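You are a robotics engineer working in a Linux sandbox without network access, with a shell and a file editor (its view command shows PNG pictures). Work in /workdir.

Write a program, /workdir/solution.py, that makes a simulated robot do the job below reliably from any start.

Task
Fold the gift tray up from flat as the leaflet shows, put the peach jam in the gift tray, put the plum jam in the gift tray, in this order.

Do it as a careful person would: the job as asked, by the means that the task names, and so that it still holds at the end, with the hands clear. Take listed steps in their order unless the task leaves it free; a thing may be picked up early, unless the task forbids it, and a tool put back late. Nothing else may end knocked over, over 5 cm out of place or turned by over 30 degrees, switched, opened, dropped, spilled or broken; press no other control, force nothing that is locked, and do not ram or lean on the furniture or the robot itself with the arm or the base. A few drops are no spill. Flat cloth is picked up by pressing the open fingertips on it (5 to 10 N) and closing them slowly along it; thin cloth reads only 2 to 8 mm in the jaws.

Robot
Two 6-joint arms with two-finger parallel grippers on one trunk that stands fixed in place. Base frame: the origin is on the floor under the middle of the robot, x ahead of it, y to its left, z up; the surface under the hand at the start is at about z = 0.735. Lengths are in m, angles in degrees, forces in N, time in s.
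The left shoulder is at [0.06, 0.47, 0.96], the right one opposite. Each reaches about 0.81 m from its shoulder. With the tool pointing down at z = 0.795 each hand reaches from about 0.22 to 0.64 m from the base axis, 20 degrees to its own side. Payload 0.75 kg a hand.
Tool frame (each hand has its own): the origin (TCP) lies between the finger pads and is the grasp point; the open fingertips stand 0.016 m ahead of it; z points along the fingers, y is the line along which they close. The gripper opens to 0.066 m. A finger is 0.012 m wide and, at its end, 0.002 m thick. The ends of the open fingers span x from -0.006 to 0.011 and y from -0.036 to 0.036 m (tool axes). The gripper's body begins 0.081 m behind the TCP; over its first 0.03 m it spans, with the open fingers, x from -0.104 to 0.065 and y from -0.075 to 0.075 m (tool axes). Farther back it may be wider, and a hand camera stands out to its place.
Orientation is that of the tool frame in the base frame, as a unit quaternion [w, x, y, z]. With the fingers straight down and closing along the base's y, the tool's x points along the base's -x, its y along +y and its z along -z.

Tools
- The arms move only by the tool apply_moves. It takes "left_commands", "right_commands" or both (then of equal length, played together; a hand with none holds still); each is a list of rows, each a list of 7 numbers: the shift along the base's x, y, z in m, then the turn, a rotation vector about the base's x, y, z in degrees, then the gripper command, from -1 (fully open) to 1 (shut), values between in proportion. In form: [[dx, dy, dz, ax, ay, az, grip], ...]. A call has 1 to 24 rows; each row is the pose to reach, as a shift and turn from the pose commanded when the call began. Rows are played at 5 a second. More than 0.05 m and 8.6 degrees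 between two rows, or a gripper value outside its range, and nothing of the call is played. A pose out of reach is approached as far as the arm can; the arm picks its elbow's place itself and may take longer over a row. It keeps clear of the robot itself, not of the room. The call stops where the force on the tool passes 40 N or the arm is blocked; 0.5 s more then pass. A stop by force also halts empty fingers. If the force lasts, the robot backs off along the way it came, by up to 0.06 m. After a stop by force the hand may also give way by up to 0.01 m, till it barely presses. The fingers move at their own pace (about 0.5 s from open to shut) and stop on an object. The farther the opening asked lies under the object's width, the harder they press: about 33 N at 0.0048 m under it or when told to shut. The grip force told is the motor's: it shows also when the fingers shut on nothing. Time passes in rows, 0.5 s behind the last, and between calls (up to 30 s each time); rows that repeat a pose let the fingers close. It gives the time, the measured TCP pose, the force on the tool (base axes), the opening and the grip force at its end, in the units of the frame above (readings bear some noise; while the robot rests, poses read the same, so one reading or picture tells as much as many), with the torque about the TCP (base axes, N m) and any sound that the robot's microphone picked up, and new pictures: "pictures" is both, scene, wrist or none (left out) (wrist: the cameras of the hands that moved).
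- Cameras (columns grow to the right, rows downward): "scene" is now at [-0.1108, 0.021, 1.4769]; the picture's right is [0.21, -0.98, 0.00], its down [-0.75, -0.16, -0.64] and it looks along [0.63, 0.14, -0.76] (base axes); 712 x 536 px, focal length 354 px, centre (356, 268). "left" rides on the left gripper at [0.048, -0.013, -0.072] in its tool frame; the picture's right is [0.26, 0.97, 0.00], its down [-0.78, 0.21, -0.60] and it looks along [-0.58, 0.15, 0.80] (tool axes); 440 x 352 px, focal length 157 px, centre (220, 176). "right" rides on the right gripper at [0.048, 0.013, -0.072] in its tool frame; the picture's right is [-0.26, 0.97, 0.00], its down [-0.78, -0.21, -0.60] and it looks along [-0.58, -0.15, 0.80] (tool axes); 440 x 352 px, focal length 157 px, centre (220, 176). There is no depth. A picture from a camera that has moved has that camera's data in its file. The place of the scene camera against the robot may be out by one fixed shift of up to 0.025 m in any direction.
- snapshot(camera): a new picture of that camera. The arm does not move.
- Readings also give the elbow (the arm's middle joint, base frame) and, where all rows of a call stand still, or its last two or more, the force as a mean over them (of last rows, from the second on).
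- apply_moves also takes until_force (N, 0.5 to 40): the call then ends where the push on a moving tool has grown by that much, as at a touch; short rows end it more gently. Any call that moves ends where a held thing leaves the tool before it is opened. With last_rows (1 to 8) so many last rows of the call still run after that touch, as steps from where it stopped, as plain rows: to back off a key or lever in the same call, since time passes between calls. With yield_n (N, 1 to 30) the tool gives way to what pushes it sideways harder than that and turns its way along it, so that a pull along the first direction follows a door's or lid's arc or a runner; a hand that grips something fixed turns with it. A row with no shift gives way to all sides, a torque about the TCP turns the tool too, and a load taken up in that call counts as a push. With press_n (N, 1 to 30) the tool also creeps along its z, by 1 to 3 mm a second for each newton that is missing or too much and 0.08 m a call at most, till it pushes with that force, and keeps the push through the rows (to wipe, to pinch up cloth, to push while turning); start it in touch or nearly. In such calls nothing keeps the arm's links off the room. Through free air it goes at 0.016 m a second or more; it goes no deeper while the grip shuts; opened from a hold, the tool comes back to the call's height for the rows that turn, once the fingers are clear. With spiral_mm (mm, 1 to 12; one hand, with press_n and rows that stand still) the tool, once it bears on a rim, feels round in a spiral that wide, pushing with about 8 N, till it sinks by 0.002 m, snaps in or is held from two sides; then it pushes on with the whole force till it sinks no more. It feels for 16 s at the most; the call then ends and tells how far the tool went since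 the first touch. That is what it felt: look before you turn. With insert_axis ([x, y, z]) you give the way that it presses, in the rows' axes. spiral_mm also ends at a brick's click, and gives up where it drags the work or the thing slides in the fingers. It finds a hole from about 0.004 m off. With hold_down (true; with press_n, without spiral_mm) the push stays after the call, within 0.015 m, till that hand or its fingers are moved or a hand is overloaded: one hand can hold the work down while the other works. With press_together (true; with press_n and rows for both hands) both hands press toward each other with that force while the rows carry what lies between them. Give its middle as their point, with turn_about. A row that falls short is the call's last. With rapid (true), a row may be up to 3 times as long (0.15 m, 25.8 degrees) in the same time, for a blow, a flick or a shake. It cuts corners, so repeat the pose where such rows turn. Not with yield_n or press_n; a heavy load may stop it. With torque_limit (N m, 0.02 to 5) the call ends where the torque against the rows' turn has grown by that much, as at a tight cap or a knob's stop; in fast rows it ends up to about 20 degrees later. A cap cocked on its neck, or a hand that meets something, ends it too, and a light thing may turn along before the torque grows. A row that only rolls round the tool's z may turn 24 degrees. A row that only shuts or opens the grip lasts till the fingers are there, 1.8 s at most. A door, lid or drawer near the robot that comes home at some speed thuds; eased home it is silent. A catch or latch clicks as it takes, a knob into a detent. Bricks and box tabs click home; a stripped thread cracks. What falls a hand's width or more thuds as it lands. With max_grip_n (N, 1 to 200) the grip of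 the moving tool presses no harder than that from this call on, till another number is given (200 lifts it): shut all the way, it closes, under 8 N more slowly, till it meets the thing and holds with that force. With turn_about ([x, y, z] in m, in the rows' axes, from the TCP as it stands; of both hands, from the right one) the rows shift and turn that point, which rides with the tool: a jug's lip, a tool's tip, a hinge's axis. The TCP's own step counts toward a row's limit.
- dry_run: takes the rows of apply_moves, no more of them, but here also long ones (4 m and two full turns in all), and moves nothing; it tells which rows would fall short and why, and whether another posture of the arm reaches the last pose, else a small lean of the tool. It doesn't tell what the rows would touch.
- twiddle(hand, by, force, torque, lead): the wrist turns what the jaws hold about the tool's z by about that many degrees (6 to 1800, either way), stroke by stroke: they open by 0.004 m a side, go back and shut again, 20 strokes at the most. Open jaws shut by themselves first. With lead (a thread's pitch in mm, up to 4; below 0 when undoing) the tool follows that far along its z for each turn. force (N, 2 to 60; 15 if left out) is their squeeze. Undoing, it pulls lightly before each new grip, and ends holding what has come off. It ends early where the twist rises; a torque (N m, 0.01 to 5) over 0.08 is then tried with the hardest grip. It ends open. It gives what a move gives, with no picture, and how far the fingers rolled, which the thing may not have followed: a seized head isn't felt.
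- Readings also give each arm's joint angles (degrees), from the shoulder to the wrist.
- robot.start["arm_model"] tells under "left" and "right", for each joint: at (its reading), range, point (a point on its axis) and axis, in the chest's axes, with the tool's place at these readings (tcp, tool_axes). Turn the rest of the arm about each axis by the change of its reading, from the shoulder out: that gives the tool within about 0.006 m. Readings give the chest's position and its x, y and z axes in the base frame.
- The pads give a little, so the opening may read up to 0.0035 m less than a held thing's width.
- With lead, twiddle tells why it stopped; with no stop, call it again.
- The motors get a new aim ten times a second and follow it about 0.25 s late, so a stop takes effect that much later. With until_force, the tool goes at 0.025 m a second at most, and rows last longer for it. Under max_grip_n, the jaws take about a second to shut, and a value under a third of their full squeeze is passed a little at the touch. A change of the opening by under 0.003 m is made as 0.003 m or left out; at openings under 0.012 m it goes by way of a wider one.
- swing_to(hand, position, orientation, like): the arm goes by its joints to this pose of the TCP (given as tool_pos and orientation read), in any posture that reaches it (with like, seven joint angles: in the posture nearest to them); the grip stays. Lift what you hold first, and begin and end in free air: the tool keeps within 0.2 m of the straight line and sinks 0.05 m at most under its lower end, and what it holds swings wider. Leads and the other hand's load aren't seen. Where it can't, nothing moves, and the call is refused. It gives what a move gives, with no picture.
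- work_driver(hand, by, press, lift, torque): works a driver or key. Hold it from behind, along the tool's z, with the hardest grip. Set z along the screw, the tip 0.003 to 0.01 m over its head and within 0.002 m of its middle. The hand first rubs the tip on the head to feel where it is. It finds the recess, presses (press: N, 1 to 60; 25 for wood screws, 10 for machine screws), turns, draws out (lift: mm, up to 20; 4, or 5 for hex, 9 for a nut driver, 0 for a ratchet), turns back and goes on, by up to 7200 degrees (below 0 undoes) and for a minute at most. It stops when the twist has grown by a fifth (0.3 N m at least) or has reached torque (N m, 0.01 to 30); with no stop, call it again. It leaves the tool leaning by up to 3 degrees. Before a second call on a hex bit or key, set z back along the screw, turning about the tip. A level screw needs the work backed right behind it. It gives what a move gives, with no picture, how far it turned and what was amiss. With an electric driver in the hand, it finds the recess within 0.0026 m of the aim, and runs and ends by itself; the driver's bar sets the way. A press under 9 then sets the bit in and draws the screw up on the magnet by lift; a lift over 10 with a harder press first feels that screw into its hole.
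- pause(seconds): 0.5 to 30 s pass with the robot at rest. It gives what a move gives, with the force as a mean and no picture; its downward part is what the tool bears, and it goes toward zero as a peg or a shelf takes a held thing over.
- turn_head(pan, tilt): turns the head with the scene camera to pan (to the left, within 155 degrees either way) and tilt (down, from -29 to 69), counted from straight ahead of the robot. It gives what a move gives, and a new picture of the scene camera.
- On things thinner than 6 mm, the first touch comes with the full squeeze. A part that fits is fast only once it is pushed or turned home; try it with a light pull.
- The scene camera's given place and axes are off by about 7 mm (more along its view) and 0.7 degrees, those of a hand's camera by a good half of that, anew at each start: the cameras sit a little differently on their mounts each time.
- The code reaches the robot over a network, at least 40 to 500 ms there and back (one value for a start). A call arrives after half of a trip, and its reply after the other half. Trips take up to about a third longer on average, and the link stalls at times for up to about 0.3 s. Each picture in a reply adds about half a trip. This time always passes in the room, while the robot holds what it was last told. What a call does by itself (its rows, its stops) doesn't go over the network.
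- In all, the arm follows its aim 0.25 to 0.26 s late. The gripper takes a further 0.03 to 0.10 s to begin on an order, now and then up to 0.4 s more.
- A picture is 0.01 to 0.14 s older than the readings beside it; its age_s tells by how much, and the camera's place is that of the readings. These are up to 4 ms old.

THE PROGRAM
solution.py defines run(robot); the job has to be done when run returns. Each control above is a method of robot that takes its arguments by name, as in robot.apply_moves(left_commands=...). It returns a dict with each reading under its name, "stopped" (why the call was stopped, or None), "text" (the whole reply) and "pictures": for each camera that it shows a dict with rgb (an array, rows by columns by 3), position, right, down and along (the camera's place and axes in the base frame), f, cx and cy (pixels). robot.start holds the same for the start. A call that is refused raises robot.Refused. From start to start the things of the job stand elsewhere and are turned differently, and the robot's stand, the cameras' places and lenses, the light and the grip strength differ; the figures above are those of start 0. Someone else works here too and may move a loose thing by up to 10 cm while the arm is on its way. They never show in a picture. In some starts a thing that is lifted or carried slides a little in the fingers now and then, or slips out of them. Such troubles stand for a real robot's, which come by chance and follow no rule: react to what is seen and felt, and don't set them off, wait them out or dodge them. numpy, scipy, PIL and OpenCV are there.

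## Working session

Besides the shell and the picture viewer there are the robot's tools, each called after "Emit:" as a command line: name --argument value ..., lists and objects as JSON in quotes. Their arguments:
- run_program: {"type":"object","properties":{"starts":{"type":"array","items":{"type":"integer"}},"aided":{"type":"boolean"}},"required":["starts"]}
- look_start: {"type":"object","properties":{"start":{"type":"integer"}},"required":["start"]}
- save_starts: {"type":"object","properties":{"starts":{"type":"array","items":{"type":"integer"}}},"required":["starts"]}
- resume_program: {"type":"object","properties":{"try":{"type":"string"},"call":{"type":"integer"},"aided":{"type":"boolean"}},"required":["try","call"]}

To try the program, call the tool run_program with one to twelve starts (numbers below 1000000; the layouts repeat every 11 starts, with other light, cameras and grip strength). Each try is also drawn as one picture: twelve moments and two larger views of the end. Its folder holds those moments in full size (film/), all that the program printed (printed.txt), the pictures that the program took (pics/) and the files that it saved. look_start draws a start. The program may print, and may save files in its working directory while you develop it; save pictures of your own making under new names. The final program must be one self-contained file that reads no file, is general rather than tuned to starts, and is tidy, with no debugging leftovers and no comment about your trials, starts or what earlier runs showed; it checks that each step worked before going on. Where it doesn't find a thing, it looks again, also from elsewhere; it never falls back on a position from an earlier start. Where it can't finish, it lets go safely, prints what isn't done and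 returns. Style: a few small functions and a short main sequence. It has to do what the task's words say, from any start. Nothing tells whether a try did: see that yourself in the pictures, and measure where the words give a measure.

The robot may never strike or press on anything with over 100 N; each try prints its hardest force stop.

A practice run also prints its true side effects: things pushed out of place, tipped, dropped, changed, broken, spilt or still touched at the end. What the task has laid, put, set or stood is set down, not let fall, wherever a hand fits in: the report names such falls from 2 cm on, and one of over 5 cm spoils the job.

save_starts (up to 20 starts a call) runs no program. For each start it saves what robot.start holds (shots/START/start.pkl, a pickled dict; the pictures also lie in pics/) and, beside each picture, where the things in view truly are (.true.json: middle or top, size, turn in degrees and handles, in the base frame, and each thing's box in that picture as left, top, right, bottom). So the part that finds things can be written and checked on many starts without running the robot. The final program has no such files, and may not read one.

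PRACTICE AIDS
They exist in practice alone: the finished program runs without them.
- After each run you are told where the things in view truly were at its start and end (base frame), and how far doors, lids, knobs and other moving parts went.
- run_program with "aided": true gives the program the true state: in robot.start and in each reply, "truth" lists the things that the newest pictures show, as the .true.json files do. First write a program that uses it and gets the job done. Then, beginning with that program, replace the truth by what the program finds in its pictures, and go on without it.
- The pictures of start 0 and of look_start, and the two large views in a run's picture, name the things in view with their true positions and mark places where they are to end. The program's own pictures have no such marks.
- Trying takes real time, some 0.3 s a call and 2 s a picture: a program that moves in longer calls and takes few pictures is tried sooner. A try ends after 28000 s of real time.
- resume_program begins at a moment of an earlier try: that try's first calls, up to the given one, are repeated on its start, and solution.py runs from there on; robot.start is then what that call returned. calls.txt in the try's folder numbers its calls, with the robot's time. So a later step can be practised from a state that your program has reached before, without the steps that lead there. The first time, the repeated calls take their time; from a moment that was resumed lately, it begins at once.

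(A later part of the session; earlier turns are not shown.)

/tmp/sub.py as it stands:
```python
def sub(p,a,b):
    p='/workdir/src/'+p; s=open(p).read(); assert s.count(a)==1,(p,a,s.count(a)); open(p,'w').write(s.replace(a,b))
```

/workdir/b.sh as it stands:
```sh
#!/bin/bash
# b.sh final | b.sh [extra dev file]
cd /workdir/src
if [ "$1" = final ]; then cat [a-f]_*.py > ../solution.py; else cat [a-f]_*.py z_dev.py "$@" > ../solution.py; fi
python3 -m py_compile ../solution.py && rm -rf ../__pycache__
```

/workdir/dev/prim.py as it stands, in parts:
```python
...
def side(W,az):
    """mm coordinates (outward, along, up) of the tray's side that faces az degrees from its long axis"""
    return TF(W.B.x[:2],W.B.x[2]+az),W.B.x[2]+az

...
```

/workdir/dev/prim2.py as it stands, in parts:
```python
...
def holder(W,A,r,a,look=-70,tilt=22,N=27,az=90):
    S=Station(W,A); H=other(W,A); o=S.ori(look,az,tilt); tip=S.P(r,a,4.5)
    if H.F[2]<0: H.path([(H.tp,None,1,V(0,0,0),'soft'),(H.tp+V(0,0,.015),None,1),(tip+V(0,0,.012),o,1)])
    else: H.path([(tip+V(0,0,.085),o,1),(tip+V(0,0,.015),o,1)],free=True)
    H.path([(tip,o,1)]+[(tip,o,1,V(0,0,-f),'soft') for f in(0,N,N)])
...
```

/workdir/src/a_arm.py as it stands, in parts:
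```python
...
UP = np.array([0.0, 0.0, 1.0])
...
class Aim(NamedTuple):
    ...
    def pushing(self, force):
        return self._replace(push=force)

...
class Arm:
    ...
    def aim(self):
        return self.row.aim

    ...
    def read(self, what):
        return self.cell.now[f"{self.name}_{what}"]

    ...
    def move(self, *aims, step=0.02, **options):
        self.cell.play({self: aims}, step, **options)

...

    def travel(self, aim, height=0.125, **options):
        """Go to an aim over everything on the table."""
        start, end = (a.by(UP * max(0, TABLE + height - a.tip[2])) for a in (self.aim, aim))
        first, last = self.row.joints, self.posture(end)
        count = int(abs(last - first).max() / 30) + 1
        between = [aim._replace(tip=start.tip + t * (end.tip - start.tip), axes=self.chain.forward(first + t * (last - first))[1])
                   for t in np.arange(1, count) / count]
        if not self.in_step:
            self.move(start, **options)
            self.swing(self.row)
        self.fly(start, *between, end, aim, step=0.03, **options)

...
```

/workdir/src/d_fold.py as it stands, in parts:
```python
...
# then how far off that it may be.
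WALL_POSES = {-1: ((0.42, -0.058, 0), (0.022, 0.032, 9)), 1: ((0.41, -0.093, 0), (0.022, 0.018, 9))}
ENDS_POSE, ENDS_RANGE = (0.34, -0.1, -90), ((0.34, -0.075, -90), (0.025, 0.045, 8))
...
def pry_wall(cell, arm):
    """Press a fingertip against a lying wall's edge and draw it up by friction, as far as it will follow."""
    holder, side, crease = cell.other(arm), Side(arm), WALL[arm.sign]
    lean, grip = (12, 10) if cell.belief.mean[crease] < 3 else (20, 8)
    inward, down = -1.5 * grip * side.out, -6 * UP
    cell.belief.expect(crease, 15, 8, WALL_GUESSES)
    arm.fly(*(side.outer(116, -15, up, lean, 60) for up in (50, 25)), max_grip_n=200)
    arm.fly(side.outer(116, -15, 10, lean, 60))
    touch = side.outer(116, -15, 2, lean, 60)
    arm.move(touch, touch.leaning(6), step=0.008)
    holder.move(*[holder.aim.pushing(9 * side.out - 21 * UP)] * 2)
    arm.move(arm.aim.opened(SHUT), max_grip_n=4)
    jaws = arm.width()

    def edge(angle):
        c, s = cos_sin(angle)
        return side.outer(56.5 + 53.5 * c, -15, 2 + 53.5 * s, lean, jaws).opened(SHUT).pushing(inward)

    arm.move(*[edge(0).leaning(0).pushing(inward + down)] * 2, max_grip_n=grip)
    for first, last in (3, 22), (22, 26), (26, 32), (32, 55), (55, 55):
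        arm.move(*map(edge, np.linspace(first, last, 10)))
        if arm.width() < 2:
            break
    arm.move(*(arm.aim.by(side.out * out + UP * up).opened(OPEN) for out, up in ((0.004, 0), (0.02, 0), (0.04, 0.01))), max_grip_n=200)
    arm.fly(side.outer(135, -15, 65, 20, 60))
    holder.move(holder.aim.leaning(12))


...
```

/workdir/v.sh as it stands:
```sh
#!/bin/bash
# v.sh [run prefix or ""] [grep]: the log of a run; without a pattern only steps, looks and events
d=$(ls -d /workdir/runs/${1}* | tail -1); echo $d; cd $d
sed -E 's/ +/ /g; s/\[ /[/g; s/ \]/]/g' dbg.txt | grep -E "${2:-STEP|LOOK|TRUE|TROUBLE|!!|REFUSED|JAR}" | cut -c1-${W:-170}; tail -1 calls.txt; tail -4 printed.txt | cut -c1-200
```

```bash
cd /workdir; ./v.sh 080_start6 "." | cut -c1-125 | grep -v -E "TROUBLE|park|let_go|approach|STEP" | sed -E 's/ \[[-0-9. ]+\] \[[-0-9. ]+\]$//' | tail -n +10| head -64; for s in 4 5 7; do ./v.sh 080_start$s "pry_wall" | cut -c1-125 | grep -E "w-|F[2-4][0-9] w[0-9.]+ hold"; done
```

```text
 #13 l shove_blank [-170 49 85] d [-1 -1 -2] F6 w0.0 | (429 -86 -5) 
 #13 r shove_blank [156 -63 85] d [2 0 7] F5 w0.0 | (429 -86 -5) 
 LOOK #16 slr pts 461 agr 0.95 (428 -79 -4)
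 TRUE (429 -86 -5) 
 LOOK #25 srl pts 561 agr 0.97 (427 -79 -4)
 TRUE (429 -86 -5) 
 #26 l pin_floor [-15 8 26] d [0 2 -1] F5 w0.0 | (429 -86 -5) 
 #27 l pin_floor [-15 8 4] d [1 1 0] F17 w0.0 | (429 -86 -5) 
 #28 r pry_wall [-15 -87 31] d [1 0 0] F4 w59.9 hold [7 -7 12] | (429 -86 -5) 
 #29 r pry_wall [-15 -87 16] d [-2 0 -1] F4 w59.9 hold [7 -7 12] | (429 -86 -5) 
 #30 r pry_wall [-15 -87 8] d [0 1 -1] F9 w59.9 hold [8 -6 12] | (429 -86 -5) 
 #31 l pry_wall [-15 8 4] d [1 1 0] F18 w0.0 hold [-2 -2 9] | (429 -86 -5) 
 #32 r pry_wall [-15 -87 8] d [0 -5 -4] F15 w34.4 hold [4 -1 16] | (429 -86 -5) 
 #33 r pry_wall [-15 -93 6] d [1 -2 -1] F22 w28.6 hold [3 1 16] | (429 -86 -5) 
 #34 !! stopped in row 5 (left hand): the force on the tool passed its limit at 40 N (the readings are from after the stop); 
 #34 r pry_wall [-13 -93 11] d [0 0 0] F2 w17.1 | (430 -82 -4) 
 LOOK #43 s pts 238 agr 0.94 (429 -77 -2) w-:28
 TRUE (431 -83 -4) 
 LOOK #48 srl pts 562 agr 0.97 (429 -76 -2)
 TRUE (431 -83 -4) 
 #49 l pin_floor [-15 8 26] d [-2 1 -2] F4 w0.0 | (431 -83 -4) 
 #50 l pin_floor [-15 8 4] d [-1 -1 -1] F16 w0.0 | (431 -83 -4) 
 #51 r pry_wall [-15 -87 31] d [0 0 0] F5 w59.6 hold [5 -8 14] | (431 -83 -4) 
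 #52 r pry_wall [-15 -87 16] d [0 0 0] F3 w59.6 hold [6 -7 12] | (431 -83 -4) 
 #53 r pry_wall [-15 -87 8] d [-1 -1 -1] F10 w59.6 hold [5 -8 11] | (431 -83 -4) 
 #54 l pry_wall [-15 8 4] d [0 -1 -1] F17 w0.0 hold [-2 -2 10] | (431 -83 -4) 
 #55 r pry_wall [-15 -87 8] d [0 -8 -4] F14 w30.0 hold [-1 6 17] | (431 -83 -4) 
 #56 r pry_wall [-15 -95 5] d [0 -2 -2] F22 w24.4 hold [-1 4 16] | (431 -83 -4) 
 #57 r pry_wall [-15 -91 25] d [4 -3 -1] F16 w13.2 hold [-2 6 20] | (433 -79 -2) w-:25
 #58 r pry_wall [-15 -90 29] d [3 13 7] F6 w0.0 hold [-1 5 18] | (433 -78 -2) w-:6
 #59 r pry_wall [-15 -130 39] d [1 1 0] F12 w65.8 hold [0 4 19] | (433 -78 -2) w-:6
 #60 r pry_wall [-15 -107 75] d [0 -1 0] F7 w59.6 hold [0 4 19] | (433 -78 -2) w-:6
 #61 l pry_wall [-15 8 4] d [1 1 -1] F16 w0.0 | (433 -78 -2) w-:6
 LOOK #63 sr pts 359 agr 0.97 (431 -71 -1) w-:6
 TRUE (433 -78 -2) w-:6
 #64 r pry_wall [-15 -88 35] d [-1 -1 0] F5 w59.6 hold [2 -1 13] | (433 -78 -2) w-:6
 #65 r pry_wall [-15 -88 20] d [-1 -1 -1] F5 w59.6 hold [2 -2 14] | (433 -78 -2) w-:6
 #66 r pry_wall [-15 -88 12] d [-2 -1 -1] F13 w59.6 hold [3 -1 14] | (433 -79 -2) w-:6
 #67 l pry_wall [-17 3 4] d [1 1 -1] F19 w0.0 hold [-7 -5 8] | (433 -79 -2) w-:6
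 #68 r pry_wall [-15 -88 12] d [-1 -8 -8] F13 w23.8 hold [-1 7 19] | (433 -79 -2) w-:6
 #69 r pry_wall [-15 -99 6] d [-1 0 -2] F19 w17.1 hold [1 4 17] | (433 -79 -2) w-:6
 #70 !! stopped in row 6 (left hand): the force on the tool passed its limit at 40 N (the readings are from after the stop); 
 #70 r pry_wall [-14 -97 15] d [0 0 0] F3 w11.2 | (433 -75 -1) w-:15
 LOOK #79 s pts 274 agr 0.95 (431 -68 -0) w-:16
 TRUE (433 -75 -1) w-:8
 LOOK #84 srl pts 538 agr 0.98 (431 -68 -0) w-:8
 TRUE (433 -75 -1) w-:8
 #85 l pin_floor [-15 8 26] d [-2 -1 -1] F5 w0.0 | (433 -75 -1) w-:8
 #86 l pin_floor [-15 8 4] d [-1 0 -1] F15 w0.0 | (434 -75 -1) w-:8
 #87 r pry_wall [-15 -88 35] d [0 1 0] F4 w59.4 hold [-6 7 12] | (434 -75 -1) w-:8
 #88 r pry_wall [-15 -88 20] d [0 0 1] F4 w59.4 hold [-6 6 12] | (434 -75 -1) w-:8
 #89 r pry_wall [-15 -88 12] d [-1 -1 -1] F11 w59.4 hold [-4 5 12] | (434 -75 -1) w-:8
 #90 l pry_wall [-15 8 4] d [-1 -1 -1] F21 w0.0 hold [-3 -2 10] | (434 -75 -1) w-:8
 #91 r pry_wall [-15 -88 12] d [-1 -8 -8] F11 w23.8 hold [2 1 20] | (434 -76 -1) w-:8
 #92 r pry_wall [-15 -99 6] d [-1 1 -2] F12 w18.8 hold [2 0 19] | (434 -76 -1) w-:8
 #93 r pry_wall [-15 -95 26] d [0 1 -1] F11 w8.1 hold [1 2 20] | (435 -75 -1) w-:35
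 #94 r pry_wall [-15 -93 30] d [0 5 4] F8 w5.3 hold [1 2 19] | (435 -75 -1) w-:47
 #95 r pry_wall [-15 -91 34] d [0 4 1] F9 w5.0 hold [1 2 19] | (435 -75 -1) w-:51
 #96 r pry_wall [-15 -76 50] d [0 3 -5] F14 w2.8 hold [-1 5 20] | (435 -76 -1) w-:68
 #97 r pry_wall [-15 -76 50] d [-1 3 -3] F12 w2.5 hold [0 4 21] | (435 -76 -1) w-:69
 #98 r pry_wall [-15 -116 60] d [1 1 1] F12 w66.1 hold [0 3 18] | (435 -76 -1) w-:36
 #99 r pry_wall [-15 -107 75] d [1 0 1] F6 w59.9 hold [1 1 18] | (435 -76 -1) w-:36
 #100 l pry_wall [-15 8 4] d [0 -1 -1] F16 w0.0 | (435 -76 -1) w-:36
 LOOK #102 sr pts 348 agr 0.97 (432 -69 -0) w-:36
 #31 l pry_wall [-15 8 4] d [1 -1 1] F24 w0.0 hold [-5 -5 9] | (429 -76 -2) 
 #33 r pry_wall [-15 -93 6] d [1 -2 -1] F21 w30.2 hold [-4 8 21] | (429 -77 -2) 
 #34 r pry_wall [-15 -89 26] d [2 -7 -9] F19 w25.0 hold [-4 11 23] | (430 -76 -2) w-:14
 #35 r pry_wall [-15 -87 29] d [3 -7 -5] F18 w23.6 hold [-2 9 23] | (431 -75 -1) w-:22
 #36 r pry_wall [-15 -84 34] d [4 -5 1] F15 w20.9 hold [-2 10 23] | (431 -75 -1) w-:36
 #37 r pry_wall [-15 -70 50] d [2 14 11] F4 w0.0 hold [-2 9 23] | (432 -74 -1) w-:30
 #38 r pry_wall [-15 -110 60] d [-4 -2 -4] F7 w66.1 hold [0 9 22] | (432 -74 -1) w-:30
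 #39 r pry_wall [-15 -107 75] d [-1 -1 -3] F12 w59.9 hold [-1 7 22] | (432 -74 -1) w-:30
 #40 l pry_wall [-15 8 4] d [3 1 2] F17 w0.0 | (432 -75 -1) w-:30
 #31 l pry_wall [-15 8 4] d [1 0 0] F21 w0.0 hold [-8 -7 10] | (412 -39 0) 
 #32 r pry_wall [-15 -87 8] d [-1 -4 -2] F20 w53.6 hold [0 4 19] | (412 -40 0) 
 #33 r pry_wall [-15 -84 8] d [0 -5 -2] F33 w45.0 hold [1 4 22] | (412 -39 0) 
 #34 r pry_wall [-15 -80 28] d [3 -7 -8] F20 w42.5 hold [-2 8 23] | (413 -38 0) w-:16
 #35 r pry_wall [-15 -78 31] d [4 -6 -5] F20 w41.8 hold [-1 8 24] | (414 -37 1) w-:24
 #36 r pry_wall [-15 -76 36] d [5 2 11] F20 w32.0 hold [0 7 22] | (414 -37 1) w-:52
 #37 r pry_wall [-15 -61 51] d [3 16 17] F12 w0.0 hold [0 7 20] | (414 -37 1) w-:34
 #38 r pry_wall [-15 -101 61] d [0 1 -1] F12 w65.9 hold [-1 7 22] | (414 -37 1) w-:34
 #39 r pry_wall [-15 -107 75] d [0 1 0] F11 w59.8 hold [0 7 21] | (414 -37 1) w-:34
 #40 l pry_wall [-15 8 4] d [3 2 0] F17 w0.0 | (414 -37 1) w-:34
 #30 l pry_wall [-15 8 4] d [1 0 1] F23 w0.0 hold [-4 -3 9] | (420 -67 0) 
 #32 r pry_wall [-15 -92 6] d [0 -2 -2] F21 w30.7 hold [-4 10 21] | (420 -66 1) 
 #33 r pry_wall [-15 -89 26] d [2 -7 -7] F16 w23.0 hold [-2 10 22] | (421 -65 1) w-:18
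 #34 r pry_wall [-15 -87 29] d [4 -7 -4] F19 w19.8 hold [-2 10 22] | (421 -64 2) w-:25
 #35 r pry_wall [-15 -84 34] d [1 12 5] F6 w0.0 hold [-1 9 20] | (422 -64 2) w-:9
 #36 r pry_wall [-15 -124 44] d [0 0 -2] F14 w65.9 hold [-1 9 21] | (422 -64 2) w-:9
 #37 r pry_wall [-15 -107 75] d [2 -1 0] F13 w60.2 hold [-1 8 20] | (422 -64 2) w-:9
 #38 l pry_wall [-15 8 4] d [3 2 1] F18 w0.0 | (422 -64 2) w-:9
 #41 r pry_wall [-15 -88 35] d [-3 -1 1] F4 w60.2 hold [0 2 15] | (422 -64 2) w-:9
 #42 r pry_wall [-15 -88 20] d [-3 -1 -1] F5 w60.2 hold [1 2 16] | (422 -64 2) w-:9
 #43 r pry_wall [-15 -88 12] d [-3 -2 -1] F13 w60.2 hold [3 0 15] | (422 -64 2) w-:9
 #44 l pry_wall [-18 7 4] d [3 1 1] F23 w0.0 hold [-12 -6 10] | (422 -65 2) w-:9
 #45 r pry_wall [-15 -88 12] d [-2 -8 -8] F9 w22.1 hold [2 5 18] | (422 -64 2) w-:10
 #46 r pry_wall [-15 -100 6] d [-1 3 -1] F14 w20.8 hold [1 3 19] | (422 -64 2) w-:10
 #47 r pry_wall [-15 -96 26] d [1 4 -3] F12 w9.9 hold [-1 5 21] | (422 -64 2) w-:35
 #48 r pry_wall [-15 -94 29] d [1 6 0] F10 w7.0 hold [1 4 19] | (422 -64 2) w-:44
 #49 r pry_wall [-15 -91 34] d [0 6 -2] F13 w5.8 hold [1 2 18] | (422 -65 2) w-:50
 #50 r pry_wall [-15 -77 50] d [-1 4 -5] F15 w2.6 hold [0 6 23] | (421 -66 1) w+:2 w-:68
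 #51 r pry_wall [-15 -77 50] d [-1 4 -4] F14 w2.6 hold [-3 8 22] | (421 -66 1) w+:2 w-:68
 #52 r pry_wall [-15 -117 60] d [3 1 0] F13 w65.9 hold [0 6 18] | (421 -66 1) w-:36
 #53 r pry_wall [-15 -107 75] d [1 -2 -2] F7 w59.8 hold [0 4 18] | (421 -66 1) w-:36
 #54 l pry_wall [-18 7 4] d [2 0 1] F14 w0.0 | (421 -66 1) w-:36
```

```bash
cd /workdir; python3 - <<'E'
exec(open('/tmp/sub.py').read())
sub('d_fold.py','''    holder.move(*[holder.aim.pushing(9 * side.out - 21 * UP)] * 2)
''','''    holder.brace(9 * side.out - 22 * UP)
''')
sub('a_arm.py','''    def travel(self''','''    def brace(self, force):
        """Push on what the fingertips rest on, and make up for what the force reading falls short."""
        self.move(*[self.aim.pushing(force)] * 2)
        self.move(*[self.aim.pushing(force + np.clip(force + self.read("wrist_force"), -7, 7))] * 2)

    def travel(self''')
sub('d_fold.py','1: ((0.41, -0.093, 0), (0.022, 0.018, 9))','1: ((0.405, -0.093, 0), (0.02, 0.018, 9))')
E
./b.sh
```

```text
(no output)
```

Emit:
run_program --starts '[9,10,11,12,16,17]' --aided true

```text
start 9: the program ran to its end; ended at 599 s after 293 calls; force stops 0; side effects: none; picture: runs/081_start9/film.png
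truly, at the start (base frame, m): gift tray middle [0.451, -0.143, 0.736], turned -86.0 degrees; peach jam middle [0.42, 0.232, 0.782], turned -79.0 degrees; gift tray inside top [0.455, -0.143, 0.738], turned -86.0 degrees; plum jam middle [0.529, 0.239, 0.782], turned -99.0 degrees; gift tray front wall middle [0.368, -0.148, 0.736], turned to -0.0 degrees (shut 90.0, open 0.0); gift tray right front ear middle [0.377, -0.263, 0.736], turned to -0.0 degrees (shut 90.0, open 0.0); small jam board middle [0.475, 0.235, 0.741], turned -87.0 degrees; gift tray right outer wall middle [0.459, -0.263, 0.736], turned to 0.0 degrees (shut 90.0, open 0.0); gift tray right wall top middle [0.46, -0.293, 0.736], turned to -0.0 degrees (shut 90.0, open 0.0); gift tray left front ear middle [0.363, -0.034, 0.736], turned to -0.0 degrees (shut 90.0, open 0.0); gift tray right inner wall middle [0.462, -0.322, 0.736], turned to -0.0 degrees (shut 90.0, open 0.0); gift tray back wall middle [0.534, -0.138, 0.736], turned to -0.0 degrees (shut 90.0, open 0.0); gift tray right back ear middle [0.54, -0.253, 0.736], turned to -0.0 degrees (shut 90.0, open 0.0); gift tray left outer wall middle [0.444, -0.023, 0.736], turned to 0.0 degrees (shut 90.0, open 0.0); gift tray left wall top middle [0.442, 0.006, 0.736], turned to -0.0 degrees (shut 90.0, open 0.0); gift tray left inner wall middle [0.44, 0.036, 0.736], turned to -0.0 degrees (shut 90.0, open 0.0)
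truly, at the end (base frame, m): gift tray middle [0.339, -0.05, 0.736], turned -90.0 degrees; peach jam middle [0.339, -0.082, 0.773], turned -109.0 degrees; gift tray inside top [0.343, -0.05, 0.738], turned -90.0 degrees; plum jam middle [0.335, -0.005, 0.773], turned -133.0 degrees; small jam board middle [0.475, 0.235, 0.741], turned -87.0 degrees; gift tray right wall top middle [0.34, -0.14, 0.79], turned to 87.1 degrees (shut 90.0, open 0.0); gift tray right outer wall middle [0.34, -0.143, 0.763], turned to 89.5 degrees (shut 90.0, open 0.0); gift tray right inner wall middle [0.34, -0.136, 0.764], turned to 92.2 degrees (shut 90.0, open 0.0); gift tray right front ear middle [0.308, -0.14, 0.762], turned to 89.5 degrees (shut 90.0, open 0.0); gift tray left wall top middle [0.339, 0.04, 0.79], turned to 85.0 degrees (shut 90.0, open 0.0); gift tray left outer wall middle [0.339, 0.044, 0.763], turned to 89.5 degrees (shut 90.0, open 0.0); gift tray back wall middle [0.396, -0.049, 0.763], turned to 89.4 degrees (shut 90.0, open 0.0); gift tray left inner wall middle [0.339, 0.037, 0.764], turned to 94.2 degrees (shut 90.0, open 0.0)
truly, parts that move: gift tray front wall turns from 90 (shut) to 0 (open) degrees: -0 at the start, -0 to 147 on the way, 90.2 at the end; gift tray right front ear turns from 90 (shut) to 0 (open) degrees: -0 at the start, -28.6 to 138.3 on the way, 89.5 at the end; gift tray right outer wall turns from 90 (shut) to 0 (open) degrees: 0 at the start, 0 to 90.5 on the way, 89.5 at the end; gift tray right wall top turns from 90 (shut) to 0 (open) degrees: -0 at the start, -0 to 99.4 on the way, 87.1 at the end; gift tray left front ear turns from 90 (shut) to 0 (open) degrees: -0 at the start, -28.6 to 137 on the way, 89.5 at the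 end; gift tray right inner wall turns from 90 (shut) to 0 (open) degrees: -0 at the start, -0 to 108.2 on the way, 92.2 at the end; gift tray back wall turns from 90 (shut) to 0 (open) degrees: -0 at the start, -0 to 145.3 on the way, 89.4 at the end; gift tray right back ear turns from 90 (shut) to 0 (open) degrees: -0 at the start, -25.1 to 146.4 on the way, 89.5 at the end
All done.

start 10: the program ran to its end; ended at 510 s after 271 calls; force stops 0; side effects: none; picture: runs/081_start10/film.png
truly, at the start (base frame, m): gift tray middle [0.462, -0.069, 0.736], turned -54.0 degrees; peach jam middle [0.392, 0.224, 0.782], turned -37.0 degrees; gift tray inside top [0.465, -0.067, 0.738], turned -54.0 degrees; plum jam middle [0.469, 0.303, 0.782], turned -57.0 degrees; small jam board middle [0.431, 0.263, 0.741], turned -45.0 degrees; gift tray left front ear middle [0.328, -0.024, 0.736], turned to -0.0 degrees (shut 90.0, open 0.0); gift tray left inner wall middle [0.357, 0.076, 0.736], turned to -0.0 degrees (shut 90.0, open 0.0); gift tray front wall middle [0.395, -0.118, 0.736], turned to -0.0 degrees (shut 90.0, open 0.0); gift tray left wall top middle [0.374, 0.052, 0.736], turned to -0.0 degrees (shut 90.0, open 0.0); gift tray left outer wall middle [0.391, 0.028, 0.736], turned to 0.0 degrees (shut 90.0, open 0.0); gift tray left back ear middle [0.461, 0.072, 0.736], turned to 0.0 degrees (shut 90.0, open 0.0); gift tray right front ear middle [0.463, -0.21, 0.736], turned to -0.0 degrees (shut 90.0, open 0.0); gift tray back wall middle [0.529, -0.02, 0.736], turned to -0.0 degrees (shut 90.0, open 0.0); gift tray right outer wall middle [0.532, -0.166, 0.736], turned to 0.0 degrees (shut 90.0, open 0.0); gift tray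 right wall top middle [0.55, -0.19, 0.736], turned to -0.0 degrees (shut 90.0, open 0.0)
truly, at the end (base frame, m): gift tray middle [0.347, -0.05, 0.736], turned -91.0 degrees; peach jam middle [0.345, -0.088, 0.773], turned -62.0 degrees; gift tray inside top [0.351, -0.05, 0.738], turned -91.0 degrees; plum jam middle [0.344, -0.009, 0.773], turned -93.0 degrees; small jam board middle [0.431, 0.263, 0.741], turned -44.0 degrees; gift tray right wall top middle [0.346, -0.14, 0.79], turned to 88.1 degrees (shut 90.0, open 0.0); gift tray right outer wall middle [0.345, -0.144, 0.763], turned to 89.5 degrees (shut 90.0, open 0.0); gift tray right inner wall middle [0.346, -0.137, 0.764], turned to 91.1 degrees (shut 90.0, open 0.0); gift tray right front ear middle [0.314, -0.14, 0.762], turned to 89.5 degrees (shut 90.0, open 0.0); gift tray left wall top middle [0.348, 0.04, 0.79], turned to 87.3 degrees (shut 90.0, open 0.0); gift tray back wall middle [0.403, -0.051, 0.763], turned to 89.4 degrees (shut 90.0, open 0.0); gift tray left outer wall middle [0.348, 0.043, 0.763], turned to 89.5 degrees (shut 90.0, open 0.0); gift tray front wall middle [0.29, -0.049, 0.763], turned to 90.1 degrees (shut 90.0, open 0.0); gift tray left inner wall middle [0.348, 0.036, 0.764], turned to 91.9 degrees (shut 90.0, open 0.0)
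truly, parts that move: gift tray left front ear turns from 90 (shut) to 0 (open) degrees: -0 at the start, -33.9 to 137.4 on the way, 89.5 at the end; gift tray left inner wall turns from 90 (shut) to 0 (open) degrees: -0 at the start, -0 to 108.4 on the way, 91.9 at the end; gift tray front wall turns from 90 (shut) to 0 (open) degrees: -0 at the start, -0 to 148.2 on the way, 90.1 at the end; gift tray left wall top turns from 90 (shut) to 0 (open) degrees: -0 at the start, -0.1 to 91.6 on the way, 87.3 at the end; gift tray left outer wall turns from 90 (shut) to 0 (open) degrees: 0 at the start, 0 to 90.5 on the way, 89.5 at the end; gift tray left back ear turns from 90 (shut) to 0 (open) degrees: 0 at the start, -26.2 to 142.2 on the way, 89.5 at the end; gift tray right front ear turns from 90 (shut) to 0 (open) degrees: -0 at the start, -33.9 to 138.7 on the way, 89.5 at the end; gift tray back wall turns from 90 (shut) to 0 (open) degrees: -0 at the start, -0 to 145.7 on the way, 89.4 at the end
All done.

start 11: the program ran to its end; ended at 761 s after 350 calls; force stops 3, the hardest at 40 N; side effects: none; picture: runs/081_start11/film.png
truly, at the start (base frame, m): gift tray middle [0.42, -0.012, 0.736], turned -66.0 degrees; peach jam middle [0.559, 0.241, 0.782], turned 71.0 degrees; gift tray inside top [0.423, -0.01, 0.738], turned -66.0 degrees; plum jam middle [0.461, 0.292, 0.782], turned 51.0 degrees; gift tray left inner wall middle [0.345, 0.151, 0.736], turned to -0.0 degrees (shut 90.0, open 0.0); gift tray left wall top middle [0.358, 0.124, 0.736], turned to -0.0 degrees (shut 90.0, open 0.0); gift tray left outer wall middle [0.37, 0.097, 0.736], turned to 0.0 degrees (shut 90.0, open 0.0); gift tray left front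 ear middle [0.298, 0.058, 0.736], turned to -0.0 degrees (shut 90.0, open 0.0); gift tray left back ear middle [0.447, 0.126, 0.736], turned to 0.0 degrees (shut 90.0, open 0.0); small jam board middle [0.51, 0.267, 0.741], turned 63.0 degrees; gift tray front wall middle [0.344, -0.047, 0.736], turned to -0.0 degrees (shut 90.0, open 0.0); gift tray back wall middle [0.495, 0.022, 0.736], turned to -0.0 degrees (shut 90.0, open 0.0)
truly, at the end (base frame, m): gift tray middle [0.339, -0.043, 0.736], turned -89.0 degrees; peach jam middle [0.333, -0.069, 0.773], turned 32.0 degrees; gift tray inside top [0.343, -0.042, 0.738], turned -89.0 degrees; plum jam middle [0.334, 0.004, 0.773], turned 16.0 degrees; small jam board middle [0.51, 0.267, 0.741], turned 63.0 degrees; gift tray right wall top middle [0.341, -0.133, 0.79], turned to 86.2 degrees (shut 90.0, open 0.0); gift tray right outer wall middle [0.341, -0.136, 0.763], turned to 89.5 degrees (shut 90.0, open 0.0); gift tray right inner wall middle [0.341, -0.129, 0.764], turned to 93.0 degrees (shut 90.0, open 0.0); gift tray right front ear middle [0.309, -0.133, 0.761], turned to 89.5 degrees (shut 90.0, open 0.0); gift tray left wall top middle [0.338, 0.048, 0.79], turned to 86.8 degrees (shut 90.0, open 0.0); gift tray left outer wall middle [0.338, 0.051, 0.763], turned to 89.5 degrees (shut 90.0, open 0.0); gift tray back wall middle [0.396, -0.042, 0.763], turned to 89.4 degrees (shut 90.0, open 0.0); gift tray left inner wall middle [0.338, 0.044, 0.764], turned to 92.4 degrees (shut 90.0, open 0.0); gift tray front wall middle [0.283, -0.043, 0.763], turned to 90.4 degrees (shut 90.0, open 0.0)
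truly, parts that move: gift tray left inner wall turns from 90 (shut) to 0 (open) degrees: -0 at the start, -0.2 to 109.8 on the way, 92.4 at the end; gift tray left wall top turns from 90 (shut) to 0 (open) degrees: -0 at the start, -0.1 to 98.5 on the way, 86.8 at the end; gift tray left outer wall turns from 90 (shut) to 0 (open) degrees: 0 at the start, 0 to 90.5 on the way, 89.5 at the end; gift tray left front ear turns from 90 (shut) to 0 (open) degrees: -0 at the start, -47.5 to 139.1 on the way, 89.5 at the end; gift tray left back ear turns from 90 (shut) to 0 (open) degrees: 0 at the start, -25.9 to 142.9 on the way, 89.5 at the end; gift tray front wall turns from 90 (shut) to 0 (open) degrees: -0 at the start, -0 to 151.6 on the way, 90.4 at the end; gift tray back wall turns from 90 (shut) to 0 (open) degrees: -0 at the start, -0 to 145.6 on the way, 89.4 at the end; gift tray right front ear turns from 90 (shut) to 0 (open) degrees: -0 at the start, -47.5 to 137.8 on the way, 89.5 at the end
Beginning anew: stopped in row 14 (left hand): the force on the tool passed its limit at 40 N (the readings are from after the stop); the commanded pose is now the measured one
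Beginning anew: stopped in row 3 (left hand): the force on the tool passed its limit at 40 N (the readings are from after the stop); the commanded pose is now the measured one
Beginning anew: stopped in row 5 (left hand): the force on the tool passed its limit at 40 N (the readings are from after the stop); the commanded pose is now the measured one
All done.

start 12: the program ran to its end; ended at 700 s after 317 calls; force stops 2, the hardest at 40 N; side effects: none; picture: runs/081_start12/film.png
truly, at the start (base frame, m): gift tray middle [0.464, -0.081, 0.736], turned -64.0 degrees; peach jam middle [0.624, 0.245, 0.782], turned 102.0 degrees; gift tray inside top [0.468, -0.08, 0.738], turned -64.0 degrees; plum jam middle [0.515, 0.237, 0.782], turned 82.0 degrees; gift tray front wall middle [0.389, -0.118, 0.736], turned to -0.0 degrees (shut 90.0, open 0.0); gift tray left front ear middle [0.341, -0.014, 0.736], turned to -0.0 degrees (shut 90.0, open 0.0); gift tray right front ear middle [0.44, -0.22, 0.736], turned to -0.0 degrees (shut 90.0, open 0.0); gift tray left outer wall middle [0.412, 0.027, 0.736], turned to 0.0 degrees (shut 90.0, open 0.0); gift tray right outer wall middle [0.516, -0.189, 0.736], turned to 0.0 degrees (shut 90.0, open 0.0); gift tray left wall top middle [0.399, 0.053, 0.736], turned to -0.0 degrees (shut 90.0, open 0.0); gift tray right wall top middle [0.529, -0.216, 0.736], turned to -0.0 degrees (shut 90.0, open 0.0); gift tray left inner wall middle [0.386, 0.08, 0.736], turned to -0.0 degrees (shut 90.0, open 0.0); gift tray back wall middle [0.539, -0.045, 0.736], turned to -0.0 degrees (shut 90.0, open 0.0); gift tray right inner wall middle [0.542, -0.243, 0.736], turned to -0.0 degrees (shut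 90.0, open 0.0); gift tray left back ear middle [0.488, 0.057, 0.736], turned to 0.0 degrees (shut 90.0, open 0.0); gift tray right back ear middle [0.588, -0.149, 0.736], turned to -0.0 degrees (shut 90.0, open 0.0)
truly, at the end (base frame, m): gift tray middle [0.333, -0.048, 0.736], turned -90.0 degrees; peach jam middle [0.331, -0.082, 0.773], turned 59.0 degrees; gift tray inside top [0.337, -0.048, 0.738], turned -90.0 degrees; plum jam middle [0.33, -0.005, 0.773], turned 49.0 degrees; gift tray right wall top middle [0.334, -0.138, 0.79], turned to 87.8 degrees (shut 90.0, open 0.0); gift tray right outer wall middle [0.334, -0.142, 0.763], turned to 89.5 degrees (shut 90.0, open 0.0); small jam board middle [0.569, 0.241, 0.741], turned 94.0 degrees; gift tray right inner wall middle [0.334, -0.135, 0.764], turned to 91.4 degrees (shut 90.0, open 0.0); gift tray right front ear middle [0.302, -0.139, 0.762], turned to 89.5 degrees (shut 90.0, open 0.0); gift tray left wall top middle [0.332, 0.042, 0.789], turned to 89.0 degrees (shut 90.0, open 0.0); gift tray left outer wall middle [0.332, 0.045, 0.763], turned to 89.5 degrees (shut 90.0, open 0.0); gift tray back wall middle [0.39, -0.048, 0.763], turned to 89.4 degrees (shut 90.0, open 0.0); gift tray left inner wall middle [0.332, 0.038, 0.764], turned to 90.2 degrees (shut 90.0, open 0.0); gift tray front wall middle [0.276, -0.049, 0.763], turned to 90.1 degrees (shut 90.0, open 0.0)
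truly, parts that move: gift tray front wall turns from 90 (shut) to 0 (open) degrees: -0 at the start, -0 to 149.5 on the way, 90.1 at the end; gift tray left front ear turns from 90 (shut) to 0 (open) degrees: -0 at the start, -39.5 to 139.3 on the way, 89.5 at the end; gift tray right front ear turns from 90 (shut) to 0 (open) degrees: -0 at the start, -39.5 to 136.6 on the way, 89.5 at the end; gift tray left outer wall turns from 90 (shut) to 0 (open) degrees: 0 at the start, 0 to 90.5 on the way, 89.5 at the end; gift tray right outer wall turns from 90 (shut) to 0 (open) degrees: 0 at the start, -0.3 to 90.5 on the way, 89.5 at the end; gift tray left wall top turns from 90 (shut) to 0 (open) degrees: -0 at the start, -0.1 to 98.3 on the way, 89 at the end; gift tray right wall top turns from 90 (shut) to 0 (open) degrees: -0 at the start, -0.1 to 99.3 on the way, 87.8 at the end; gift tray left inner wall turns from 90 (shut) to 0 (open) degrees: -0 at the start, -0.1 to 107 on the way, 90.2 at the end
Beginning anew: stopped in row 23 (left hand): the force on the tool passed its limit at 40 N (the readings are from after the stop); the commanded pose is now the measured one
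Beginning anew: stopped in row 16 (left hand): the force on the tool passed its limit at 40 N (the readings are from after the stop); the commanded pose is now the measured one
All done.

start 16: the program ran to its end; ended at 732 s after 386 calls; force stops 1, the hardest at 40 N; side effects: none; picture: runs/081_start16/film.png
truly, at the start (base frame, m): gift tray middle [0.441, -0.145, 0.736], turned 56.0 degrees; peach jam middle [0.42, 0.238, 0.782], turned -74.0 degrees; gift tray inside top [0.438, -0.143, 0.738], turned 56.0 degrees; plum jam middle [0.529, 0.253, 0.782], turned -94.0 degrees; gift tray back wall middle [0.373, -0.098, 0.736], turned to -0.0 degrees (shut 90.0, open 0.0); gift tray left back ear middle [0.309, -0.194, 0.736], turned to 0.0 degrees (shut 90.0, open 0.0); gift tray left outer wall middle [0.374, -0.244, 0.736], turned to 0.0 degrees (shut 90.0, open 0.0); gift tray left wall top middle [0.357, -0.269, 0.736], turned to -0.0 degrees (shut 90.0, open 0.0); gift tray right back ear middle [0.438, -0.004, 0.736], turned to -0.0 degrees (shut 90.0, open 0.0); gift tray left inner wall middle [0.341, -0.293, 0.736], turned to -0.0 degrees (shut 90.0, open 0.0); gift tray front wall middle [0.51, -0.192, 0.736], turned to -0.0 degrees (shut 90.0, open 0.0); gift tray right outer wall middle [0.509, -0.046, 0.736], turned to 0.0 degrees (shut 90.0, open 0.0); gift tray left front ear middle [0.445, -0.286, 0.736], turned to -0.0 degrees (shut 90.0, open 0.0); gift tray right wall top middle [0.526, -0.021, 0.736], turned to -0.0 degrees (shut 90.0, open 0.0); gift tray right front ear middle [0.573, -0.096, 0.736], turned to -0.0 degrees (shut 90.0, open 0.0); gift tray right inner wall middle [0.542, 0.003, 0.736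], turned to -0.0 degrees (shut 90.0, open 0.0)
truly, at the end (base frame, m): gift tray middle [0.316, -0.049, 0.736], turned -89.0 degrees; peach jam middle [0.42, 0.238, 0.782], turned -74.0 degrees; gift tray inside top [0.32, -0.049, 0.738], turned -89.0 degrees; plum jam middle [0.529, 0.253, 0.782], turned -94.0 degrees; gift tray right inner wall middle [0.318, -0.228, 0.737], turned to -0.0 degrees (shut 90.0, open 0.0); small jam board middle [0.475, 0.245, 0.741], turned -82.0 degrees; gift tray right wall top middle [0.318, -0.199, 0.737], turned to -0.1 degrees (shut 90.0, open 0.0); gift tray right back ear middle [0.35, -0.142, 0.763], turned to 82.6 degrees (shut 90.0, open 0.0); gift tray right outer wall middle [0.317, -0.169, 0.737], turned to 0.6 degrees (shut 90.0, open 0.0); gift tray right front ear middle [0.285, -0.144, 0.762], turned to 79.2 degrees (shut 90.0, open 0.0); gift tray back wall middle [0.373, -0.048, 0.763], turned to 88.0 degrees (shut 90.0, open 0.0); gift tray left wall top middle [0.314, 0.041, 0.79], turned to 85.8 degrees (shut 90.0, open 0.0); gift tray front wall middle [0.259, -0.05, 0.763], turned to 90.0 degrees (shut 90.0, open 0.0); gift tray left outer wall middle [0.314, 0.044, 0.763], turned to 89.5 degrees (shut 90.0, open 0.0)
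truly, parts that move: gift tray back wall turns from 90 (shut) to 0 (open) degrees: -0 at the start, -0 to 146.2 on the way, 88 at the end; gift tray left back ear turns from 90 (shut) to 0 (open) degrees: 0 at the start, -27.7 to 140 on the way, 89.5 at the end; gift tray left outer wall turns from 90 (shut) to 0 (open) degrees: 0 at the start, 0 to 90.5 on the way, 89.5 at the end; gift tray left wall top turns from 90 (shut) to 0 (open) degrees: -0 at the start, -0.1 to 90.3 on the way, 85.8 at the end; gift tray right back ear turns from 90 (shut) to 0 (open) degrees: -0 at the start, -27.7 to 143.2 on the way, 82.6 at the end; gift tray left inner wall turns from 90 (shut) to 0 (open) degrees: -0 at the start, -0 to 110 on the way, 93.4 at the end; gift tray front wall turns from 90 (shut) to 0 (open) degrees: -0 at the start, -0 to 148 on the way, 90 at the end; gift tray right outer wall turns from 90 (shut) to 0 (open) degrees: 0 at the start, 0 to 0.7 on the way, 0.6 at the end
Beginning anew: stopped in row 5 (left hand): the force on the tool passed its limit at 40 N (the readings are from after the stop); the commanded pose is now the measured one
Beginning anew: a pose is out of reach
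Beginning anew: a pose is out of reach
Beginning anew: a pose is out of reach
Beginning anew: a pose is out of reach
Beginning anew: a pose is out of reach
Beginning anew: a pose is out of reach
Beginning anew: a pose is out of reach
Beginning anew: a pose is out of reach
Beginning anew: a pose is out of reach
Not done: fold the gift tray; put the peach jam in the tray; put the plum jam in the tray

start 17: the program ran to its end; ended at 562 s after 294 calls; force stops 1, the hardest at 40 N; side effects: none; picture: runs/081_start17/film.png
truly, at the start (base frame, m): gift tray middle [0.468, -0.049, 0.736], turned 126.0 degrees; peach jam middle [0.601, 0.229, 0.782], turned 91.0 degrees; gift tray inside top [0.465, -0.052, 0.738], turned 126.0 degrees; plum jam middle [0.492, 0.242, 0.782], turned 71.0 degrees; small jam board middle [0.546, 0.236, 0.741], turned 83.0 degrees; gift tray back wall middle [0.401, -0.099, 0.736], turned to -0.0 degrees (shut 90.0, open 0.0); gift tray right back ear middle [0.334, -0.006, 0.736], turned to -0.0 degrees (shut 90.0, open 0.0); gift tray right front ear middle [0.466, 0.091, 0.736], turned to -0.0 degrees (shut 90.0, open 0.0); gift tray left back ear middle [0.47, -0.19, 0.736], turned to 0.0 degrees (shut 90.0, open 0.0); gift tray right outer wall middle [0.397, 0.047, 0.736], turned to 0.0 degrees (shut 90.0, open 0.0); gift tray right inner wall middle [0.362, 0.095, 0.736], turned to -0.0 degrees (shut 90.0, open 0.0); gift tray right wall top middle [0.379, 0.071, 0.736], turned to -0.0 degrees (shut 90.0, open 0.0); gift tray left outer wall middle [0.539, -0.146, 0.736], turned to 0.0 degrees (shut 90.0, open 0.0); gift tray front wall middle [0.535, 0.0, 0.736], turned to -0.0 degrees (shut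 90.0, open 0.0); gift tray left wall top middle [0.557, -0.17, 0.736], turned to -0.0 degrees (shut 90.0, open 0.0); gift tray left inner wall middle [0.574, -0.194, 0.736], turned to -0.0 degrees (shut 90.0, open 0.0)
truly, at the end (base frame, m): gift tray middle [0.335, -0.057, 0.736], turned 90.0 degrees; peach jam middle [0.333, -0.093, 0.773], turned 50.0 degrees; gift tray inside top [0.331, -0.057, 0.738], turned 90.0 degrees; plum jam middle [0.332, -0.012, 0.773], turned 38.0 degrees; gift tray left wall top middle [0.334, -0.148, 0.79], turned to 87.6 degrees (shut 90.0, open 0.0); small jam board middle [0.546, 0.236, 0.741], turned 83.0 degrees; gift tray left outer wall middle [0.334, -0.151, 0.763], turned to 89.5 degrees (shut 90.0, open 0.0); gift tray left inner wall middle [0.334, -0.144, 0.764], turned to 91.6 degrees (shut 90.0, open 0.0); gift tray left back ear middle [0.302, -0.147, 0.761], turned to 89.5 degrees (shut 90.0, open 0.0); gift tray right wall top middle [0.335, 0.033, 0.79], turned to 82.6 degrees (shut 90.0, open 0.0); gift tray front wall middle [0.391, -0.058, 0.763], turned to 89.4 degrees (shut 90.0, open 0.0); gift tray right outer wall middle [0.335, 0.036, 0.763], turned to 89.5 degrees (shut 90.0, open 0.0); gift tray back wall middle [0.278, -0.057, 0.763], turned to 90.3 degrees (shut 90.0, open 0.0)
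truly, parts that move: gift tray back wall turns from 90 (shut) to 0 (open) degrees: -0 at the start, -0 to 148.3 on the way, 90.3 at the end; gift tray right back ear turns from 90 (shut) to 0 (open) degrees: -0 at the start, -34.1 to 138.3 on the way, 89.5 at the end; gift tray right front ear turns from 90 (shut) to 0 (open) degrees: -0 at the start, -21.9 to 141.9 on the way, 89.5 at the end; gift tray left back ear turns from 90 (shut) to 0 (open) degrees: 0 at the start, -34.1 to 142.2 on the way, 89.5 at the end; gift tray right outer wall turns from 90 (shut) to 0 (open) degrees: 0 at the start, 0 to 90.6 on the way, 89.5 at the end; gift tray right inner wall turns from 90 (shut) to 0 (open) degrees: -0 at the start, -0 to 107.9 on the way, 96.6 at the end; gift tray right wall top turns from 90 (shut) to 0 (open) degrees: -0 at the start, -0.1 to 89.5 on the way, 82.6 at the end; gift tray left outer wall turns from 90 (shut) to 0 (open) degrees: 0 at the start, -1.2 to 90.5 on the way, 89.5 at the end
Beginning anew: stopped in row 7 (right hand): the force on the tool passed its limit at 40 N (the readings are from after the stop); the commanded pose is now the measured one
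All done.
```

```bash
cd /workdir; cat > tr.sh <<'E'
#!/bin/bash
# tr.sh run [lines before] [max]: what led up to each trouble
W=400 /workdir/v.sh $1 "." | sed -E 's/ \[[-0-9. ]+\] \[[-0-9. ]+\]$//; s/ \(the readings.*//; s/: the force on the tool passed its limit at//; s/ e\+\+:.*e--:[-0-9]+//' | grep -v -E "^ TRUE|TROUBLE #[0-9]+ fold_tray" | grep -B${2:-4} -m${3:-4} TROUBLE | cut -c1-140
E
chmod +x tr.sh; for s in 11 12 17; do echo == $s; ./tr.sh 081_start$s; done; echo == 16; ./tr.sh 081_start16 5 2
```

```text
== 11
 #10 r shove_blank [1 -129 5] d [2 -1 1] F5 w0.0 | (420 -12 -66) 
 #12 !! stopped in row 14 (left hand) 40 N
 #12 l shove_blank [-141 74 2] d [0 0 0] F3 w0.0 | (416 -69 -8) 
 #12 r shove_blank [149 -71 7] d [0 0 0] F12 w0.0 | (416 -69 -8) 
TROUBLE #12 shove_blank stopped in row 14 (left hand) 40 N
--
 #34 r pry_wall [-15 -87 8] d [-2 -7 -5] F14 w34.6 hold [-6 11 21] | (417 -70 -8) 
 #35 r pry_wall [-15 -93 6] d [-1 -2 -3] F23 w31.0 hold [-4 9 22] | (417 -70 -8) 
 #36 !! stopped in row 3 (left hand) 40 N
 #36 r pry_wall [-14 -94 6] d [0 0 0] F2 w25.4 | (419 -65 -8) 
TROUBLE #36 fold_wall stopped in row 3 (left hand) 40 N
--
 #58 r pry_wall [-15 -87 8] d [-2 -7 -5] F15 w35.5 hold [-6 11 21] | (420 -66 -8) 
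 #59 r pry_wall [-15 -93 6] d [-1 -3 -3] F23 w32.0 hold [-7 12 20] | (420 -66 -8) 
 #60 !! stopped in row 5 (left hand) 40 N
 #60 r pry_wall [-13 -94 9] d [0 0 0] F1 w25.2 | (422 -62 -6) 
TROUBLE #60 fold_wall stopped in row 5 (left hand) 40 N
== 12
 LOOK #59 sr pts 314 agr 0.96 (431 -85 -7) w-:37
 #60 r overfold_wall [25 -113 16] d [2 0 0] F9 w0.0 hold [7 -8 13] | (429 -87 -7) w-:38
 #61 !! stopped in row 23 (left hand) 40 N
 #61 r overfold_wall [31 -23 28] d [0 0 0] F3 w0.0 | (431 -83 -6) w-:141 e+-:-11 e--:-11
TROUBLE #61 fold_wall stopped in row 23 (left hand) 40 N
--
 #77 l pin_floor [-15 8 4] d [0 -1 2] F19 w0.0 | (435 -60 -1) w-:78
 #78 r overfold_wall [25 -81 37] d [1 0 -1] F10 w0.0 hold [5 -7 15] | (435 -60 -1) w-:78
 #79 !! stopped in row 16 (left hand) 40 N
 #79 r overfold_wall [30 -22 28] d [0 0 0] F3 w0.0 | (437 -54 -0) w-:142 e+-:-13 e--:-13
TROUBLE #79 fold_wall stopped in row 16 (left hand) 40 N
== 17
 #10 r shove_blank [85 -152 5] d [-1 -1 1] F3 w0.0 | (468 -49 -54) 
 #11 !! stopped in row 7 (right hand) 40 N
 #11 l shove_blank [-3 174 2] d [0 0 0] F3 w0.0 | (467 -52 -52) 
 #11 r shove_blank [88 -148 2] d [0 0 0] F4 w0.0 | (467 -52 -52) 
TROUBLE #11 shove_blank stopped in row 7 (right hand) 40 N
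== 16
 #32 l brace [-15 8 4] d [-1 -1 1] F25 w0.0 hold [-5 -2 11] | (413 -43 -2) 
 #33 r pry_wall [-15 -87 8] d [0 -7 -3] F17 w36.5 hold [-7 12 20] | (413 -43 -2) 
 #34 r pry_wall [-15 -92 6] d [0 -3 -2] F23 w31.8 hold [-5 13 20] | (413 -43 -2) 
 #35 !! stopped in row 5 (left hand) 40 N
 #35 r pry_wall [-12 -91 12] d [0 0 0] F3 w22.8 | (415 -40 -1) 
TROUBLE #35 fold_wall stopped in row 5 (left hand) 40 N
--
 #253 r approach [194 -12 92] d [0 0 -1] F4 w65.9 | (316 -49 -89) w+:88 w-:90 o-:90 t-:86 i-:93
 #254 l approach [-30 -62 90] d [-1 -3 0] F5 w40.0 | (316 -49 -89) w+:88 w-:90 o-:90 t-:86 i-:93
 LOOK #257 srl pts 320 agr 0.95 (318 -50 -89) w+:87 w-:89 o-:88 t-:86 i-:93
 #258 !! left hand out of reach, approached as far as the arm can: row 5 (row 5: the arm would meet the robot's body; short by 0.011 m and 0
 #258 l grip_wall [-29 -61 35] d [0 0 0] F5 w40.0 | (316 -49 -89) w+:88 w-:90 o-:90 t-:86 i-:93
TROUBLE #258 fold_end a pose is out of reach
```

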